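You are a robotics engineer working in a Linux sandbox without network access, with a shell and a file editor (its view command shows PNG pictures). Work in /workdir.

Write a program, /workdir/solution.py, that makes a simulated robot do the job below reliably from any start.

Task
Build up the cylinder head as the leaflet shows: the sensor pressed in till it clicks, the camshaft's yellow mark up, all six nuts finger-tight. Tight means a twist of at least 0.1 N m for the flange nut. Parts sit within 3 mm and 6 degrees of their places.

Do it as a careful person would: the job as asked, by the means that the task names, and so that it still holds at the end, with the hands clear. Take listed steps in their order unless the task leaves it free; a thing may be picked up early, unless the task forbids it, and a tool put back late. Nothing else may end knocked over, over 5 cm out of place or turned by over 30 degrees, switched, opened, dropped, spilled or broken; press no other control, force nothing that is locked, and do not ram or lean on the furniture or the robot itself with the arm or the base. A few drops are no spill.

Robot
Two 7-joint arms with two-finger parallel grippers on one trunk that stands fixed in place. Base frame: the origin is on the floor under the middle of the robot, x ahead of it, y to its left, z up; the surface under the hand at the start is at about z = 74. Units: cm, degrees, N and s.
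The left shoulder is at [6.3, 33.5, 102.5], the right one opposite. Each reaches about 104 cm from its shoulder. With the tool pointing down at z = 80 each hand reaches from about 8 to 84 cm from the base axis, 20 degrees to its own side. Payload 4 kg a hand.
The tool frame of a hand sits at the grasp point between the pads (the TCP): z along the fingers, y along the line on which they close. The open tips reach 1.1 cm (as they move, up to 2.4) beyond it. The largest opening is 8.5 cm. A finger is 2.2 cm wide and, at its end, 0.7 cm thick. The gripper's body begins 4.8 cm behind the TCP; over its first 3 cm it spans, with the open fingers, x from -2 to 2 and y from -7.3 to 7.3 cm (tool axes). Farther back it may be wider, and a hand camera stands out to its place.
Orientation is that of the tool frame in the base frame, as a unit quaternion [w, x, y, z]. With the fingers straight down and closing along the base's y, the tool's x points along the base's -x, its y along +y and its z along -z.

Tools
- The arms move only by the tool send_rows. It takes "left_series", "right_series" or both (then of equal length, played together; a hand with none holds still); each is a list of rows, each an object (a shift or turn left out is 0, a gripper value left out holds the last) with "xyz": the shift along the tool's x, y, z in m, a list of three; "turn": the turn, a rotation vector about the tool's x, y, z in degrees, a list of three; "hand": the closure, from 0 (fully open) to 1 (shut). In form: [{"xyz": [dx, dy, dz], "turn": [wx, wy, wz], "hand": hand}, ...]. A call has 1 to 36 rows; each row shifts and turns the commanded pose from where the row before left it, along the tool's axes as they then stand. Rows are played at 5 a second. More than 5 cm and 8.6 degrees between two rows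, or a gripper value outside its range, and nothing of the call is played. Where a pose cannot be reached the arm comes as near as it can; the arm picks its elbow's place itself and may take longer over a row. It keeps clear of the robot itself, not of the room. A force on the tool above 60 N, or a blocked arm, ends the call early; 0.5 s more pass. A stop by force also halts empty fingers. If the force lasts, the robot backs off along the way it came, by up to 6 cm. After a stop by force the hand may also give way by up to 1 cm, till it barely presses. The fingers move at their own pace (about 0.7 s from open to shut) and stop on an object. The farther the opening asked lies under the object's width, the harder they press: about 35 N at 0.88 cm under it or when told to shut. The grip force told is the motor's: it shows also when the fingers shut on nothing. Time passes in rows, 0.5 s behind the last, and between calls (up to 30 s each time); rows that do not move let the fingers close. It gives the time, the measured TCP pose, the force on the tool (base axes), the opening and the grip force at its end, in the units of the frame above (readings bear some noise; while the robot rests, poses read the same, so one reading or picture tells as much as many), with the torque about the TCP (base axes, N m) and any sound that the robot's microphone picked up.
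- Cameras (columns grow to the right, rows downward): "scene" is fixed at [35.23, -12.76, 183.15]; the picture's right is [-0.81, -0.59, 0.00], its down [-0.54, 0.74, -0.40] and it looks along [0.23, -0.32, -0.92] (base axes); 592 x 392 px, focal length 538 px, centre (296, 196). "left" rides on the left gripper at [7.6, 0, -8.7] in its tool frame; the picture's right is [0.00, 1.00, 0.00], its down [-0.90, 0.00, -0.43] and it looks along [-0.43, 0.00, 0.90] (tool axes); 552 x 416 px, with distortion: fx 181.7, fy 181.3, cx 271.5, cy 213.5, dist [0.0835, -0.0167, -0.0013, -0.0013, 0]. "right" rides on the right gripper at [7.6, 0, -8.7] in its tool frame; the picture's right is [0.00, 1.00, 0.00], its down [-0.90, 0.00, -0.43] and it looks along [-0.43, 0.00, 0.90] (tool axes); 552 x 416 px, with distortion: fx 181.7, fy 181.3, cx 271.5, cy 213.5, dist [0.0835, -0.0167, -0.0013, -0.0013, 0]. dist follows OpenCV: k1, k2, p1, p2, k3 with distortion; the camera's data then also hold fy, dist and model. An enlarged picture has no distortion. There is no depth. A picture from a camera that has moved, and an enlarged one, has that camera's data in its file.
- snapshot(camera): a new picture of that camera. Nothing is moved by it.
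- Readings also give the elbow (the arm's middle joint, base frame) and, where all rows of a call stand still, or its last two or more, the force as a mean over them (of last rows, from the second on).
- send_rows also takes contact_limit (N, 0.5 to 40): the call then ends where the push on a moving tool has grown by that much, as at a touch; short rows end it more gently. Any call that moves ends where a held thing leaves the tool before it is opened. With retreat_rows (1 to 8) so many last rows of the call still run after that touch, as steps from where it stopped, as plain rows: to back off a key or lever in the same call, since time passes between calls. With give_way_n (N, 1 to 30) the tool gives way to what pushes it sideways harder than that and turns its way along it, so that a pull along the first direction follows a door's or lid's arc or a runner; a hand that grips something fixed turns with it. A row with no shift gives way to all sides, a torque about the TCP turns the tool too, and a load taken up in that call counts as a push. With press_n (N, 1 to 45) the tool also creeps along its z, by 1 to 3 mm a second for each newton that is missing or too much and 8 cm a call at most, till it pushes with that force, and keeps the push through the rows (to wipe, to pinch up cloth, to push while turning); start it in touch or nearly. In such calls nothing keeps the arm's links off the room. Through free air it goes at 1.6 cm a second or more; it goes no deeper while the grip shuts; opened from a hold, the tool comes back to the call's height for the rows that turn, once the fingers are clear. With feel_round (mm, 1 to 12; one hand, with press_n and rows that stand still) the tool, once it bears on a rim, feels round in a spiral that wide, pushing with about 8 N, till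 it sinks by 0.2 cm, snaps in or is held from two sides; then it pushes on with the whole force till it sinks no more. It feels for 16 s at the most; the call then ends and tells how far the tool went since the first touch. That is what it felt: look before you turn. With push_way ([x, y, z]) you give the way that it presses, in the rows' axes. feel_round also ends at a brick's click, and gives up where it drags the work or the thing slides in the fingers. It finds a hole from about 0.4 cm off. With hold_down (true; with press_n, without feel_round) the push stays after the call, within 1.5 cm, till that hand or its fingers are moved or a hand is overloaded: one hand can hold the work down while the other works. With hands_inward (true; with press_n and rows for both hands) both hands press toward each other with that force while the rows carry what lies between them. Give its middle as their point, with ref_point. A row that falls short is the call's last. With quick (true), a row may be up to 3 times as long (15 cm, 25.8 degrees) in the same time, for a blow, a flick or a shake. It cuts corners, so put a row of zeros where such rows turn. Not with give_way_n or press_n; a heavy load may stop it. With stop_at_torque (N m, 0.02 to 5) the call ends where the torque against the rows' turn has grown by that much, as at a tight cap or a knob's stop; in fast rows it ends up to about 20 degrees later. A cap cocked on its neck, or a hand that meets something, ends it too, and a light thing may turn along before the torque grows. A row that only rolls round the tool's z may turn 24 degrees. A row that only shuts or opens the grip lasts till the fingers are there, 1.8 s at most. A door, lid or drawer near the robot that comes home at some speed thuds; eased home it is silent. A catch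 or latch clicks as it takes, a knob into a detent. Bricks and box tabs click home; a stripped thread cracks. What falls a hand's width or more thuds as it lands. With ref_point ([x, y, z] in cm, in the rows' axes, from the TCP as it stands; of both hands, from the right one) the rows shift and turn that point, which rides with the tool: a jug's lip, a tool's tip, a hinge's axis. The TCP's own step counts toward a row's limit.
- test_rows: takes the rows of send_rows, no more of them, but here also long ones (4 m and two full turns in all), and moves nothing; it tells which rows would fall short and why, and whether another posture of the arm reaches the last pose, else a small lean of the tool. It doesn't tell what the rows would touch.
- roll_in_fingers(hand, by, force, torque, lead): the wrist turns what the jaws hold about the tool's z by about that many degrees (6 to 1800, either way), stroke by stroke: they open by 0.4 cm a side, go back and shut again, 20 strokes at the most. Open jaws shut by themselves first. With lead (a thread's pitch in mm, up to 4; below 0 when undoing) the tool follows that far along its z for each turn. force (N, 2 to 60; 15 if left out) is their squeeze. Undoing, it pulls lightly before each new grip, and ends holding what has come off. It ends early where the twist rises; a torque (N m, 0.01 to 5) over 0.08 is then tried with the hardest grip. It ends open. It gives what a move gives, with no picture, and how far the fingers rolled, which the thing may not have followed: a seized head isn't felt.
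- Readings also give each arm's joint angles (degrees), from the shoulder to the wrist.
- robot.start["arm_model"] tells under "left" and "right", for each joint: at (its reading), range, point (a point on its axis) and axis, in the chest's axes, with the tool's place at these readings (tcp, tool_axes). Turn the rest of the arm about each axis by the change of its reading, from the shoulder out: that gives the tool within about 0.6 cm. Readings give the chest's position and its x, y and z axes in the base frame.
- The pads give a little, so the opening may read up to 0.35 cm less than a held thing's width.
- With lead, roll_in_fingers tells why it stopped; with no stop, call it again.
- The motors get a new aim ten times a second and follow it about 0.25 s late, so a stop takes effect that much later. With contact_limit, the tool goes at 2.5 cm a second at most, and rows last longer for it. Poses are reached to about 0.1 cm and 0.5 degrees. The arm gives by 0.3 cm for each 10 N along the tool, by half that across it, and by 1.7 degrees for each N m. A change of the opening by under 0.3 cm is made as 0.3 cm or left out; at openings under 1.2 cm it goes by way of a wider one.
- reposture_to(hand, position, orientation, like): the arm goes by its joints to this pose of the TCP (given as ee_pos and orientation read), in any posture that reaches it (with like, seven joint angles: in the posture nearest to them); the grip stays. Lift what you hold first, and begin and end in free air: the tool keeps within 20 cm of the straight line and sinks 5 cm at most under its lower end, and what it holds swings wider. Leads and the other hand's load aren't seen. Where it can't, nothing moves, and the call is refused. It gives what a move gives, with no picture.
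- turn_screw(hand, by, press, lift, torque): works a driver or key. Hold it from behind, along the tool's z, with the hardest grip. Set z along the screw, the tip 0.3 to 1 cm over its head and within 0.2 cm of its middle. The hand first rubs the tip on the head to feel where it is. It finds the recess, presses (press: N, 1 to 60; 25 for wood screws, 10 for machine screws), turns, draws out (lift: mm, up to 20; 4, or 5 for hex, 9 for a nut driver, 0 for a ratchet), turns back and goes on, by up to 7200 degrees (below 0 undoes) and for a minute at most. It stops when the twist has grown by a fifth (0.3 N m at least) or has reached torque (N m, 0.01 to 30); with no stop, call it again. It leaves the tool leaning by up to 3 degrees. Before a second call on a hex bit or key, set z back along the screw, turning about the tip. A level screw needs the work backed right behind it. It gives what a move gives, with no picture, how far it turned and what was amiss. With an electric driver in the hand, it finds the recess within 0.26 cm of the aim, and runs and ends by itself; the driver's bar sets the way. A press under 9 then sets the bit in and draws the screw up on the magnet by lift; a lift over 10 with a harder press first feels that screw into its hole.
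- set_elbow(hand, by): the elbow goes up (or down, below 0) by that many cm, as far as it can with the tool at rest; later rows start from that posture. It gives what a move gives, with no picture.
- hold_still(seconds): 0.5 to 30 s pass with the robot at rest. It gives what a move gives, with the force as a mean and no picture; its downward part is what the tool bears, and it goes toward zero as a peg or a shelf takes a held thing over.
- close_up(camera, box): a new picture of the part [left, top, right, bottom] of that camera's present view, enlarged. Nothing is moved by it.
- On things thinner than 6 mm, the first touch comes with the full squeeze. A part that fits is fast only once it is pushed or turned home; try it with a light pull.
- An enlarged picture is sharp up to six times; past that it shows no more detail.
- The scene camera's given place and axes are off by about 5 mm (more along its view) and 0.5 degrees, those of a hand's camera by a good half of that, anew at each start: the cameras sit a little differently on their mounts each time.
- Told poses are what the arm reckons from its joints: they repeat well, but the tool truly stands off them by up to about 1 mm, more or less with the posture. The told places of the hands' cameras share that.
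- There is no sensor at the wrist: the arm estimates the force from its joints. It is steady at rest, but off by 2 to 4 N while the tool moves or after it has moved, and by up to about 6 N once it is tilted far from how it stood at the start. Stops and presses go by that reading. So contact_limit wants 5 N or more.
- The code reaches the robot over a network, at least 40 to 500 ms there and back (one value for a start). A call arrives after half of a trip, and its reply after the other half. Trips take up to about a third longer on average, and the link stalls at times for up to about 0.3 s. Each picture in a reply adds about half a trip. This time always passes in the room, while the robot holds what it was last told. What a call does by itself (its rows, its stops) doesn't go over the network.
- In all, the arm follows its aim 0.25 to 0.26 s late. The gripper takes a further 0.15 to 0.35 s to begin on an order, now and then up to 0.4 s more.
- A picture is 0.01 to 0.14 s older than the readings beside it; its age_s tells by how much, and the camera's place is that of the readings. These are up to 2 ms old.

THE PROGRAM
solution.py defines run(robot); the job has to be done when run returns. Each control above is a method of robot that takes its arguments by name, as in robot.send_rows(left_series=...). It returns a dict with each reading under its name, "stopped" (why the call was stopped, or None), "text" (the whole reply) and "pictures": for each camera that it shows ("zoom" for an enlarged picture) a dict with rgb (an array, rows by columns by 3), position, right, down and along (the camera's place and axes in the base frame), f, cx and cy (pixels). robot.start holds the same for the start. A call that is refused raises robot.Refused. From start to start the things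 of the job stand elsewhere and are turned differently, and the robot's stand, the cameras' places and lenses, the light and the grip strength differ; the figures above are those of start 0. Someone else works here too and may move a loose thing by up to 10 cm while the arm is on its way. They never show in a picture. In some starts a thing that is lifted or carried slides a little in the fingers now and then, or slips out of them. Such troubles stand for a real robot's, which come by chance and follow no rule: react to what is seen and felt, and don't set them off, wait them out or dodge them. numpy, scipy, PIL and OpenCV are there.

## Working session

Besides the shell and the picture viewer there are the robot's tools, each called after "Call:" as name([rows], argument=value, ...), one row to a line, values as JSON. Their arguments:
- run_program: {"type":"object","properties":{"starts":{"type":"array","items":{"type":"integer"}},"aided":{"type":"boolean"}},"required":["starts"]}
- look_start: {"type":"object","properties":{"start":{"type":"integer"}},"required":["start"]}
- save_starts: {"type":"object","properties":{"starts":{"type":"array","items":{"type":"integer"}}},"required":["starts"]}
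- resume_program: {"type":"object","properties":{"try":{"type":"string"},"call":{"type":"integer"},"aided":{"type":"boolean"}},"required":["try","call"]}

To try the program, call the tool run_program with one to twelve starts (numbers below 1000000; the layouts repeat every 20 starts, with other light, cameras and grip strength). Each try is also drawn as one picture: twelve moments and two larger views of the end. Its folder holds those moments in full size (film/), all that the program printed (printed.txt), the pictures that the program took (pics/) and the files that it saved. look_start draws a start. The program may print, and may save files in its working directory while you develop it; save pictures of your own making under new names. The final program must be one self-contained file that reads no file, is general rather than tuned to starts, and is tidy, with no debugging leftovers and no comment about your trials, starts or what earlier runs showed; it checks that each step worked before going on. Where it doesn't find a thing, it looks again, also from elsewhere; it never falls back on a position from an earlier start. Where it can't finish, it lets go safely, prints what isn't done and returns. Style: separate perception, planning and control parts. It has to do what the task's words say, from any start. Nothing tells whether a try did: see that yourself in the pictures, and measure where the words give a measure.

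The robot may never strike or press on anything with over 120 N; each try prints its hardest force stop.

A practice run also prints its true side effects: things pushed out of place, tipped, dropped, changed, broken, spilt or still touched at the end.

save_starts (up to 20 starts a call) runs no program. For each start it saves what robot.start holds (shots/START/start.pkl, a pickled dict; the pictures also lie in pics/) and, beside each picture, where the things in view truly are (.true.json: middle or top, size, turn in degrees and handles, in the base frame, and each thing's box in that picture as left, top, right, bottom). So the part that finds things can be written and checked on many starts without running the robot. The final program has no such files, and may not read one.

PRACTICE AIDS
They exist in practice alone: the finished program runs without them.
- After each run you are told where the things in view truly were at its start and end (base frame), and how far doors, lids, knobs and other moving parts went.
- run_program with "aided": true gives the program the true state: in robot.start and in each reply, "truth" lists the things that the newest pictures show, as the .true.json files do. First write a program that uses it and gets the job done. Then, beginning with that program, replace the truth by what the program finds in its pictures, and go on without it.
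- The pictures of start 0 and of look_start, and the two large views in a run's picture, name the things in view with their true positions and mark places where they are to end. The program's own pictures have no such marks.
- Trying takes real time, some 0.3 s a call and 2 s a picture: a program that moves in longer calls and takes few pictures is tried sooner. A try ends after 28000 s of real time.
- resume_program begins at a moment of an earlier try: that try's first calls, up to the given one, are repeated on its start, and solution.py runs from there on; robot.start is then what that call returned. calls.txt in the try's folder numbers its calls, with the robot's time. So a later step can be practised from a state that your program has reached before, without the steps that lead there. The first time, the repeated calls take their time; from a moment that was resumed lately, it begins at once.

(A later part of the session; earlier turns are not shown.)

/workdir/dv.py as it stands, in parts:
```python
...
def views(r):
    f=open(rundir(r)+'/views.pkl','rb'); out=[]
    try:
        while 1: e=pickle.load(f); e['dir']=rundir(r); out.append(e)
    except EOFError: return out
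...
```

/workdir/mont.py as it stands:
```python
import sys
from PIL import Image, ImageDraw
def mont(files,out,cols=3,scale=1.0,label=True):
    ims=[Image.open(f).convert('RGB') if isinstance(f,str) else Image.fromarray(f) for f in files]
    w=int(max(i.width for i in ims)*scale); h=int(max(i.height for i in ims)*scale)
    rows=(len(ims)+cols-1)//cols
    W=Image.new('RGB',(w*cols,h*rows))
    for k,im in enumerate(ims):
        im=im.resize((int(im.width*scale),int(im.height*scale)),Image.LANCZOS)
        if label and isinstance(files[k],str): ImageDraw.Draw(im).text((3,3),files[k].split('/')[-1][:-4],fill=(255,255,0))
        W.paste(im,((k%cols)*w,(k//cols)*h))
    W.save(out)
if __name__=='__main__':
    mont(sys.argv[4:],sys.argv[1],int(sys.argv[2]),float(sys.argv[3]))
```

Call:
run_program(starts=[40,43,44,46,47,50,52,56,57,58], aided=true)

```text
start 40: the simulator could not run this start; take another

start 43: the program ran to its end; ended at 2108 s after 481 calls; force stops 0; side effects: none; picture: runs/020_start43/film.png
truly, at the start (base frame, cm): lash adjuster middle [74.5, 32.8, 75.8], turned 91.0 degrees; roller follower middle [81.9, 24.2, 74.9], turned -144.0 degrees; lash adjuster middle [75.2, 13.8, 74.6], turned 91.0 degrees; roller follower middle [58.1, 18.6, 74.9], turned 91.0 degrees; lash adjuster middle [66.9, 19.3, 74.6], turned 179.0 degrees; roller follower middle [52.2, 30.8, 74.9], turned -134.0 degrees; lash adjuster middle [83.2, 15.0, 75.8], turned 33.0 degrees; roller follower middle [80.0, 2.8, 74.9], turned -66.0 degrees; camshaft middle [71.2, -22.1, 78.1], turned -180.0 degrees; bearing cap middle [82.5, -4.5, 74.9], turned 150.0 degrees; bearing cap middle [69.2, -39.1, 74.9], turned -133.0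 degrees; bearing cap middle [61.6, -33.5, 74.9], turned -141.0 degrees; flange nut middle [72.7, -33.0, 74.6], turned -131.0 degrees; flange nut middle [60.4, -50.9, 74.6], turned -72.0 degrees; flange nut middle [72.5, -28.4, 74.6], turned 113.0 degrees; flange nut middle [54.1, -31.7, 74.6], turned -160.0 degrees
truly, at the end (base frame, cm): lash adjuster middle [63.8, -5.6, 80.8], turned 12.0 degrees; roller follower middle [66.0, 4.9, 83.1], turned -90.0 degrees; lash adjuster middle [63.8, -2.0, 80.8], turned 34.0 degrees; roller follower middle [66.0, 8.5, 83.1], turned -90.0 degrees; lash adjuster middle [63.8, 8.5, 80.8], turned 97.0 degrees; roller follower middle [66.0, -2.0, 83.1], turned -90.0 degrees; lash adjuster middle [63.8, 5.0, 80.8], turned -35.0 degrees; roller follower middle [66.0, -5.6, 83.1], turned -90.0 degrees; camshaft middle [66.0, 2.7, 85.3], turned -90.0 degrees; bearing cap middle [66.0, 11.9, 86.2], turned 90.0 degrees; bearing cap middle [66.0, -9.0, 86.2], turned -90.0 degrees; bearing cap middle [66.0, 1.4, 86.2], turned -90.0 degrees; flange nut middle [68.4, 12.0, 87.6], turned -101.0 degrees; flange nut middle [68.4, -9.0, 87.6], turned -45.0 degrees; flange nut middle [63.6, -9.0, 87.6], turned 124.0 degrees; flange nut middle [63.6, 12.0, 87.6], turned -142.0 degrees

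start 44: the simulator could not run this start; take another

start 46: the program ran to its end; ended at 2422 s after 621 calls; force stops 0; side effects: none; picture: runs/020_start46/film.png
truly, at the start (base frame, cm): lash adjuster middle [61.1, 30.6, 76.7], turned -9.0 degrees; roller follower middle [53.0, 19.0, 74.9], turned 32.0 degrees; lash adjuster middle [52.8, 11.3, 75.8], turned 10.0 degrees; roller follower middle [54.0, 48.4, 75.4], turned 5.0 degrees; lash adjuster middle [76.3, 43.0, 75.8], turned -56.0 degrees; roller follower middle [63.9, 24.8, 74.7], turned 91.0 degrees; lash adjuster middle [55.6, 8.2, 75.8], turned 116.0 degrees; roller follower middle [82.4, 26.7, 74.9], turned -63.0 degrees; camshaft middle [68.1, -14.6, 78.1], turned -177.0 degrees; bearing cap middle [78.5, -0.2, 74.9], turned 158.0 degrees; bearing cap middle [77.3, -22.8, 74.9], turned -67.0 degrees; bearing cap middle [63.0, -25.5, 74.9], turned -68.0 degrees; flange nut middle [50.8, -7.1, 74.6], turned -39.0 degrees; flange nut middle [66.5, -34.8, 74.6], turned 102.0 degrees; flange nut middle [70.7, -25.5, 74.6], turned -109.0 degrees; flange nut middle [52.7, -40.6, 74.6], turned 111.0 degrees
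truly, at the end (base frame, cm): lash adjuster middle [63.8, 13.5, 80.8], turned -101.0 degrees; roller follower middle [66.0, 3.0, 83.1], turned -90.0 degrees; lash adjuster middle [63.8, -0.6, 80.8], turned 34.0 degrees; roller follower middle [66.0, 13.5, 83.1], turned -89.0 degrees; lash adjuster middle [63.8, 10.0, 80.8], turned -146.0 degrees; roller follower middle [66.0, 10.0, 83.1], turned -90.0 degrees; lash adjuster middle [63.8, 3.0, 80.8], turned 169.0 degrees; roller follower middle [66.0, -0.5, 83.1], turned -90.0 degrees; camshaft middle [66.0, 7.8, 85.3], turned -90.0 degrees; bearing cap middle [66.0, 17.0, 86.2], turned 90.0 degrees; bearing cap middle [66.0, 6.5, 86.2], turned 90.0 degrees; bearing cap middle [66.0, -4.0, 86.2], turned -89.0 degrees; flange nut middle [68.4, 6.5, 87.6], turned -44.0 degrees; flange nut middle [68.4, -4.0, 87.6], turned 140.0 degrees; flange nut middle [63.6, 6.5, 87.6], turned -96.0 degrees; flange nut middle [63.6, -4.0, 87.6], turned 151.0 degrees

start 47: the program ran to its end; ended at 1696 s after 884 calls; force stops 0; side effects: none; picture: runs/020_start47/film.png
truly, at the start (base frame, cm): lash adjuster middle [46.4, 68.4, 75.8], turned -119.0 degrees; roller follower middle [40.7, 72.9, 74.9], turned 50.0 degrees; lash adjuster middle [30.6, 73.9, 75.8], turned 162.0 degrees; roller follower middle [40.3, 56.5, 75.7], turned -84.0 degrees; lash adjuster middle [51.8, 56.3, 75.8], turned -104.0 degrees; roller follower middle [29.5, 85.1, 74.9], turned -33.0 degrees; lash adjuster middle [50.6, 64.7, 75.8], turned 10.0 degrees; roller follower middle [12.5, 67.8, 74.9], turned -66.0 degrees; camshaft middle [43.7, 34.0, 76.2], turned 130.0 degrees; bearing cap middle [72.1, 22.6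, 74.9], turned 145.0 degrees; bearing cap middle [62.2, 52.2, 74.9], turned -19.0 degrees; bearing cap middle [78.9, 9.4, 74.9], turned 31.0 degrees; flange nut middle [67.8, 43.3, 74.6], turned -147.0 degrees; flange nut middle [68.5, 7.2, 74.6], turned -154.0 degrees; flange nut middle [76.1, 42.9, 74.6], turned 53.0 degrees; flange nut middle [73.0, 40.9, 74.6], turned -73.0 degrees
truly, at the end (base frame, cm): lash adjuster middle [42.6, 47.6, 80.8], turned 169.0 degrees; roller follower middle [51.6, 41.7, 83.1], turned -45.0 degrees; lash adjuster middle [50.1, 40.1, 80.8], turned 57.0 degrees; roller follower middle [40.3, 56.5, 75.7], turned -84.0 degrees; lash adjuster middle [45.1, 45.1, 80.8], turned 170.0 degrees; roller follower middle [44.2, 49.1, 83.1], turned -45.0 degrees; lash adjuster middle [52.6, 37.7, 80.8], turned -78.0 degrees; roller follower middle [46.6, 46.7, 83.1], turned -45.0 degrees; camshaft middle [43.7, 34.0, 76.2], turned 130.0 degrees; bearing cap middle [72.1, 22.6, 74.9], turned 145.0 degrees; bearing cap middle [62.2, 52.2, 74.9], turned -19.0 degrees; bearing cap middle [78.9, 9.4, 74.9], turned 31.0 degrees; flange nut middle [67.8, 43.3, 74.6], turned -147.0 degrees; flange nut middle [68.5, 7.2, 74.6], turned -154.0 degrees; flange nut middle [76.1, 42.9, 74.6], turned 53.0 degrees; flange nut middle [73.0, 40.9, 74.6], turned -73.0 degrees
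Giving up: no further roller follower is to be seen. Not done: 1 x roller follower, 1 x sensor, 1 x camshaft, 3 x bearing cap, 6 x flange nut

start 50: the program ran to its end; ended at 2396 s after 556 calls; force stops 0; side effects: none; picture: runs/020_start50/film.png
truly, at the start (base frame, cm): lash adjuster middle [77.8, -5.8, 75.8], turned 122.0 degrees; roller follower middle [64.2, -15.0, 75.8], turned 73.0 degrees; lash adjuster middle [48.0, -26.0, 75.8], turned -6.0 degrees; roller follower middle [72.3, -48.0, 74.9], turned -180.0 degrees; lash adjuster middle [51.4, -56.1, 75.8], turned 97.0 degrees; roller follower middle [87.4, -31.6, 74.9], turned 79.0 degrees; lash adjuster middle [81.9, -23.4, 75.8], turned -166.0 degrees; roller follower middle [63.2, -45.2, 74.9], turned 151.0 degrees; camshaft middle [36.0, -59.0, 78.1], turned 122.0 degrees; bearing cap middle [38.9, -37.0, 74.9], turned -45.0 degrees; bearing cap middle [56.9, -59.8, 74.9], turned -91.0 degrees; bearing cap middle [28.1, -73.9, 74.9], turned 148.0 degrees; flange nut middle [15.9, -59.9, 74.6], turned 138.0 degrees; flange nut middle [14.9, -73.0, 74.6], turned -132.0 degrees; flange nut middle [32.9, -42.1, 74.6], turned -170.0 degrees; flange nut middle [28.4, -85.7, 74.6], turned 144.0 degrees
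truly, at the end (base frame, cm): lash adjuster middle [54.7, -35.6, 80.8], turned 146.0 degrees; roller follower middle [48.8, -44.5, 83.1], turned -135.0 degrees; lash adjuster middle [52.2, -38.0, 80.8], turned 8.0 degrees; roller follower middle [56.2, -37.1, 83.1], turned -135.0 degrees; roller follower middle [46.3, -46.9, 83.1], turned -135.0 degrees; lash adjuster middle [47.2, -43.0, 80.8], turned -153.0 degrees; roller follower middle [53.7, -39.6, 83.1], turned -135.0 degrees; camshaft middle [52.2, -41.2, 85.3], turned -135.0 degrees; bearing cap middle [51.2, -42.1, 86.2], turned 45.0 degrees; bearing cap middle [43.8, -49.5, 86.2], turned -135.0 degrees; bearing cap middle [58.7, -34.7, 86.2], turned -135.0 degrees; flange nut middle [49.6, -40.4, 87.6], turned 153.0 degrees; flange nut middle [57.0, -33.0, 87.6], turned -62.0 degrees; flange nut middle [42.1, -47.8, 87.6], turned 153.0 degrees; flange nut middle [53.0, -43.8, 87.6], turned -140.0 degrees; flange nut middle [45.5, -51.2, 87.6], turned -33.0 degrees

start 52: the program ran to its end; ended at 2161 s after 476 calls; force stops 0; side effects: none; picture: runs/020_start52/film.png
truly, at the start (base frame, cm): lash adjuster middle [52.7, 43.8, 75.8], turned -146.0 degrees; roller follower middle [63.9, 39.1, 75.8], turned -52.0 degrees; lash adjuster middle [83.0, 34.3, 75.8], turned -165.0 degrees; roller follower middle [56.3, 17.2, 74.7], turned -172.0 degrees; lash adjuster middle [53.1, 7.7, 75.8], turned -97.0 degrees; roller follower middle [55.1, 28.9, 75.8], turned 51.0 degrees; lash adjuster middle [57.1, 44.0, 75.8], turned 19.0 degrees; roller follower middle [52.9, 11.5, 74.9], turned -83.0 degrees; camshaft middle [81.3, 7.7, 76.2], turned -87.0 degrees; bearing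 cap middle [53.7, 1.1, 74.9], turned -124.0 degrees; bearing cap middle [58.8, -27.4, 74.9], turned 72.0 degrees; bearing cap middle [71.3, -49.3, 74.9], turned 135.0 degrees; flange nut middle [55.2, -14.5, 74.6], turned -7.0 degrees; flange nut middle [77.7, -29.5, 74.6], turned 15.0 degrees; flange nut middle [66.9, -31.1, 74.6], turned 91.0 degrees; flange nut middle [75.8, -34.0, 74.6], turned 176.0 degrees
truly, at the end (base frame, cm): lash adjuster middle [63.8, 8.5, 80.8], turned 104.0 degrees; roller follower middle [66.0, 8.4, 83.1], turned -90.0 degrees; lash adjuster middle [63.8, -2.0, 80.8], turned -125.0 degrees; roller follower middle [65.9, 5.0, 83.1], turned -90.0 degrees; lash adjuster middle [63.8, 5.0, 80.8], turned -169.0 degrees; roller follower middle [65.9, -2.0, 83.1], turned -90.0 degrees; lash adjuster middle [63.8, -5.5, 80.8], turned -78.0 degrees; roller follower middle [66.0, -5.5, 83.1], turned -90.0 degrees; camshaft middle [66.0, 2.8, 85.3], turned -90.0 degrees; bearing cap middle [66.0, -9.0, 86.2], turned -90.0 degrees; bearing cap middle [66.0, 11.9, 86.2], turned 90.0 degrees; bearing cap middle [66.0, 1.5, 86.2], turned -90.0 degrees; flange nut middle [68.4, 12.0, 87.6], turned -40.0 degrees; flange nut middle [68.4, 1.5, 87.6], turned 20.0 degrees; flange nut middle [68.4, -9.0, 87.6], turned 74.0 degrees; flange nut middle [63.6, 1.5, 87.6], turned -152.0 degrees

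start 56: the program ran to its end; ended at 2176 s after 552 calls; force stops 0; side effects: none; picture: runs/020_start56/film.png
truly, at the start (base frame, cm): lash adjuster middle [47.3, 72.1, 75.8], turned 131.0 degrees; roller follower middle [28.8, 89.6, 74.9], turned 97.0 degrees; lash adjuster middle [44.7, 70.4, 75.8], turned 111.0 degrees; roller follower middle [12.1, 82.5, 74.9], turned 19.0 degrees; lash adjuster middle [22.3, 54.7, 75.8], turned 131.0 degrees; roller follower middle [15.5, 69.4, 75.8], turned 86.0 degrees; lash adjuster middle [34.3, 49.0, 76.6], turned -34.0 degrees; roller follower middle [26.5, 59.2, 75.5], turned 82.0 degrees; camshaft middle [64.1, 36.7, 78.1], turned -141.0 degrees; bearing cap middle [38.9, 37.9, 74.9], turned 137.0 degrees; bearing cap middle [58.2, 63.3, 74.9], turned -83.0 degrees; bearing cap middle [76.0, 19.2, 74.9], turned -109.0 degrees; flange nut middle [52.8, 22.7, 74.6], turned 32.0 degrees; flange nut middle [78.3, 46.9, 74.6], turned 35.0 degrees; flange nut middle [77.7, 24.9, 74.6], turned 104.0 degrees; flange nut middle [66.0, 26.7, 74.6], turned -20.0 degrees
truly, at the end (base frame, cm): lash adjuster middle [35.6, 54.7, 80.8], turned 34.0 degrees; roller follower middle [37.1, 56.2, 83.1], turned -45.0 degrees; lash adjuster middle [45.5, 44.8, 80.8], turned 12.0 degrees; roller follower middle [47.0, 46.3, 83.1], turned -45.0 degrees; lash adjuster middle [43.0, 47.2, 80.8], turned 31.0 degrees; roller follower middle [44.6, 48.7, 83.1], turned -45.0 degrees; lash adjuster middle [38.1, 52.2, 80.8], turned -129.0 degrees; roller follower middle [39.6, 53.7, 83.1], turned -44.0 degrees; camshaft middle [41.1, 52.2, 85.3], turned -45.0 degrees; bearing cap middle [34.6, 58.7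, 86.2], turned 135.0 degrees; bearing cap middle [49.5, 43.8, 86.2], turned -45.0 degrees; bearing cap middle [42.1, 51.3, 86.2], turned 135.0 degrees; flange nut middle [47.8, 42.1, 87.6], turned 65.0 degrees; flange nut middle [33.0, 57.0, 87.6], turned 35.0 degrees; flange nut middle [40.4, 49.6, 87.6], turned 140.0 degrees; flange nut middle [43.8, 53.0, 87.6], turned 26.0 degrees

start 57: the program ran to its end; ended at 2044 s after 464 calls; force stops 0; side effects: none; picture: runs/020_start57/film.png
truly, at the start (base frame, cm): lash adjuster middle [59.3, 34.7, 74.6], turned 178.0 degrees; roller follower middle [52.7, 58.9, 74.9], turned 178.0 degrees; lash adjuster middle [53.8, 16.1, 75.8], turned -139.0 degrees; roller follower middle [79.2, 33.5, 74.9], turned -137.0 degrees; lash adjuster middle [52.2, 46.4, 75.8], turned -125.0 degrees; roller follower middle [55.8, 29.7, 75.3], turned -116.0 degrees; lash adjuster middle [71.9, 46.8, 75.8], turned -90.0 degrees; roller follower middle [53.5, 23.1, 74.9], turned 133.0 degrees; camshaft middle [71.3, -5.3, 78.1], turned -170.0 degrees; bearing cap middle [81.7, -18.6, 74.9], turned 164.0 degrees; bearing cap middle [69.5, -19.0, 74.9], turned -14.0 degrees; bearing cap middle [68.9, -27.7, 74.9], turned 126.0 degrees; flange nut middle [88.4, -23.1, 74.6], turned -86.0 degrees; flange nut middle [82.0, 12.3, 74.6], turned -141.0 degrees; flange nut middle [59.5, -19.6, 74.6], turned 96.0 degrees; flange nut middle [54.1, -9.5, 74.6], turned 28.0 degrees
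truly, at the end (base frame, cm): lash adjuster middle [63.8, 20.0, 80.8], turned -126.0 degrees; roller follower middle [66.0, 20.0, 83.1], turned -90.0 degrees; lash adjuster middle [63.8, 13.0, 80.8], turned -123.0 degrees; roller follower middle [66.0, 13.0, 83.1], turned -90.0 degrees; lash adjuster middle [63.8, 23.5, 80.8], turned 122.0 degrees; roller follower middle [66.0, 9.4, 83.1], turned -90.0 degrees; roller follower middle [66.0, 23.5, 83.1], turned -90.0 degrees; camshaft middle [66.0, 17.7, 85.3], turned -90.0 degrees; bearing cap middle [66.0, 16.5, 86.2], turned -90.0 degrees; bearing cap middle [66.0, 26.9, 86.2], turned -90.0 degrees; bearing cap middle [66.0, 5.9, 86.2], turned 90.0 degrees; flange nut middle [63.6, 27.0, 87.6], turned -85.0 degrees; flange nut middle [68.4, 27.0, 87.6], turned -124.0 degrees; flange nut middle [63.6, 6.0, 87.6], turned 88.0 degrees; flange nut middle [68.4, 16.5, 87.6], turned 44.0 degrees; flange nut middle [68.4, 6.0, 87.6], turned -101.0 degrees

start 58: the program ran to its end; ended at 2823 s after 1235 calls; force stops 0; side effects: none; picture: runs/020_start58/film.png
truly, at the start (base frame, cm): lash adjuster middle [73.3, 25.3, 75.8], turned 10.0 degrees; roller follower middle [75.8, 35.3, 74.9], turned -93.0 degrees; lash adjuster middle [54.2, 3.0, 75.8], turned -52.0 degrees; roller follower middle [51.7, 21.4, 74.9], turned -149.0 degrees; lash adjuster middle [87.9, 21.1, 75.8], turned -2.0 degrees; roller follower middle [55.5, 10.1, 74.9], turned -7.0 degrees; lash adjuster middle [58.9, 23.7, 76.7], turned 29.0 degrees; roller follower middle [54.2, 38.7, 74.9], turned -5.0 degrees; camshaft middle [82.8, -4.0, 76.2], turned 89.0 degrees; bearing cap middle [58.3, -55.1, 74.9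], turned 61.0 degrees; bearing cap middle [74.8, -40.1, 74.9], turned -140.0 degrees; bearing cap middle [59.4, -34.3, 74.9], turned 55.0 degrees; flange nut middle [77.2, -18.2, 74.6], turned 13.0 degrees; flange nut middle [62.5, -41.3, 74.6], turned 65.0 degrees; flange nut middle [53.4, -42.7, 74.6], turned 114.0 degrees; flange nut middle [78.5, -32.9, 74.6], turned 124.0 degrees
truly, at the end (base frame, cm): lash adjuster middle [63.8, -10.5, 80.8], turned 11.0 degrees; roller follower middle [66.0, 0.0, 83.1], turned -90.0 degrees; lash adjuster middle [63.8, 0.0, 80.8], turned -12.0 degrees; roller follower middle [66.0, -7.0, 83.1], turned -90.0 degrees; lash adjuster middle [63.8, -7.0, 80.8], turned 33.0 degrees; roller follower middle [66.0, -10.5, 83.1], turned -90.0 degrees; lash adjuster middle [63.8, 3.5, 80.8], turned 75.0 degrees; roller follower middle [66.0, 3.5, 83.1], turned -90.0 degrees; camshaft middle [66.0, -2.2, 85.3], turned -90.0 degrees; bearing cap middle [66.0, 6.9, 86.2], turned 90.0 degrees; bearing cap middle [66.0, -3.5, 86.2], turned -90.0 degrees; bearing cap middle [66.0, -14.1, 86.2], turned 90.0 degrees; flange nut middle [77.2, -18.2, 74.6], turned 13.0 degrees; flange nut middle [62.5, -41.3, 74.6], turned 65.0 degrees; flange nut middle [53.4, -42.7, 74.6], turned 114.0 degrees; flange nut middle [78.5, -32.9, 74.6], turned 124.0 degrees
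Giving up: the arm did not get where it was sent. Not done: 1 x bearing cap, 6 x flange nut
```

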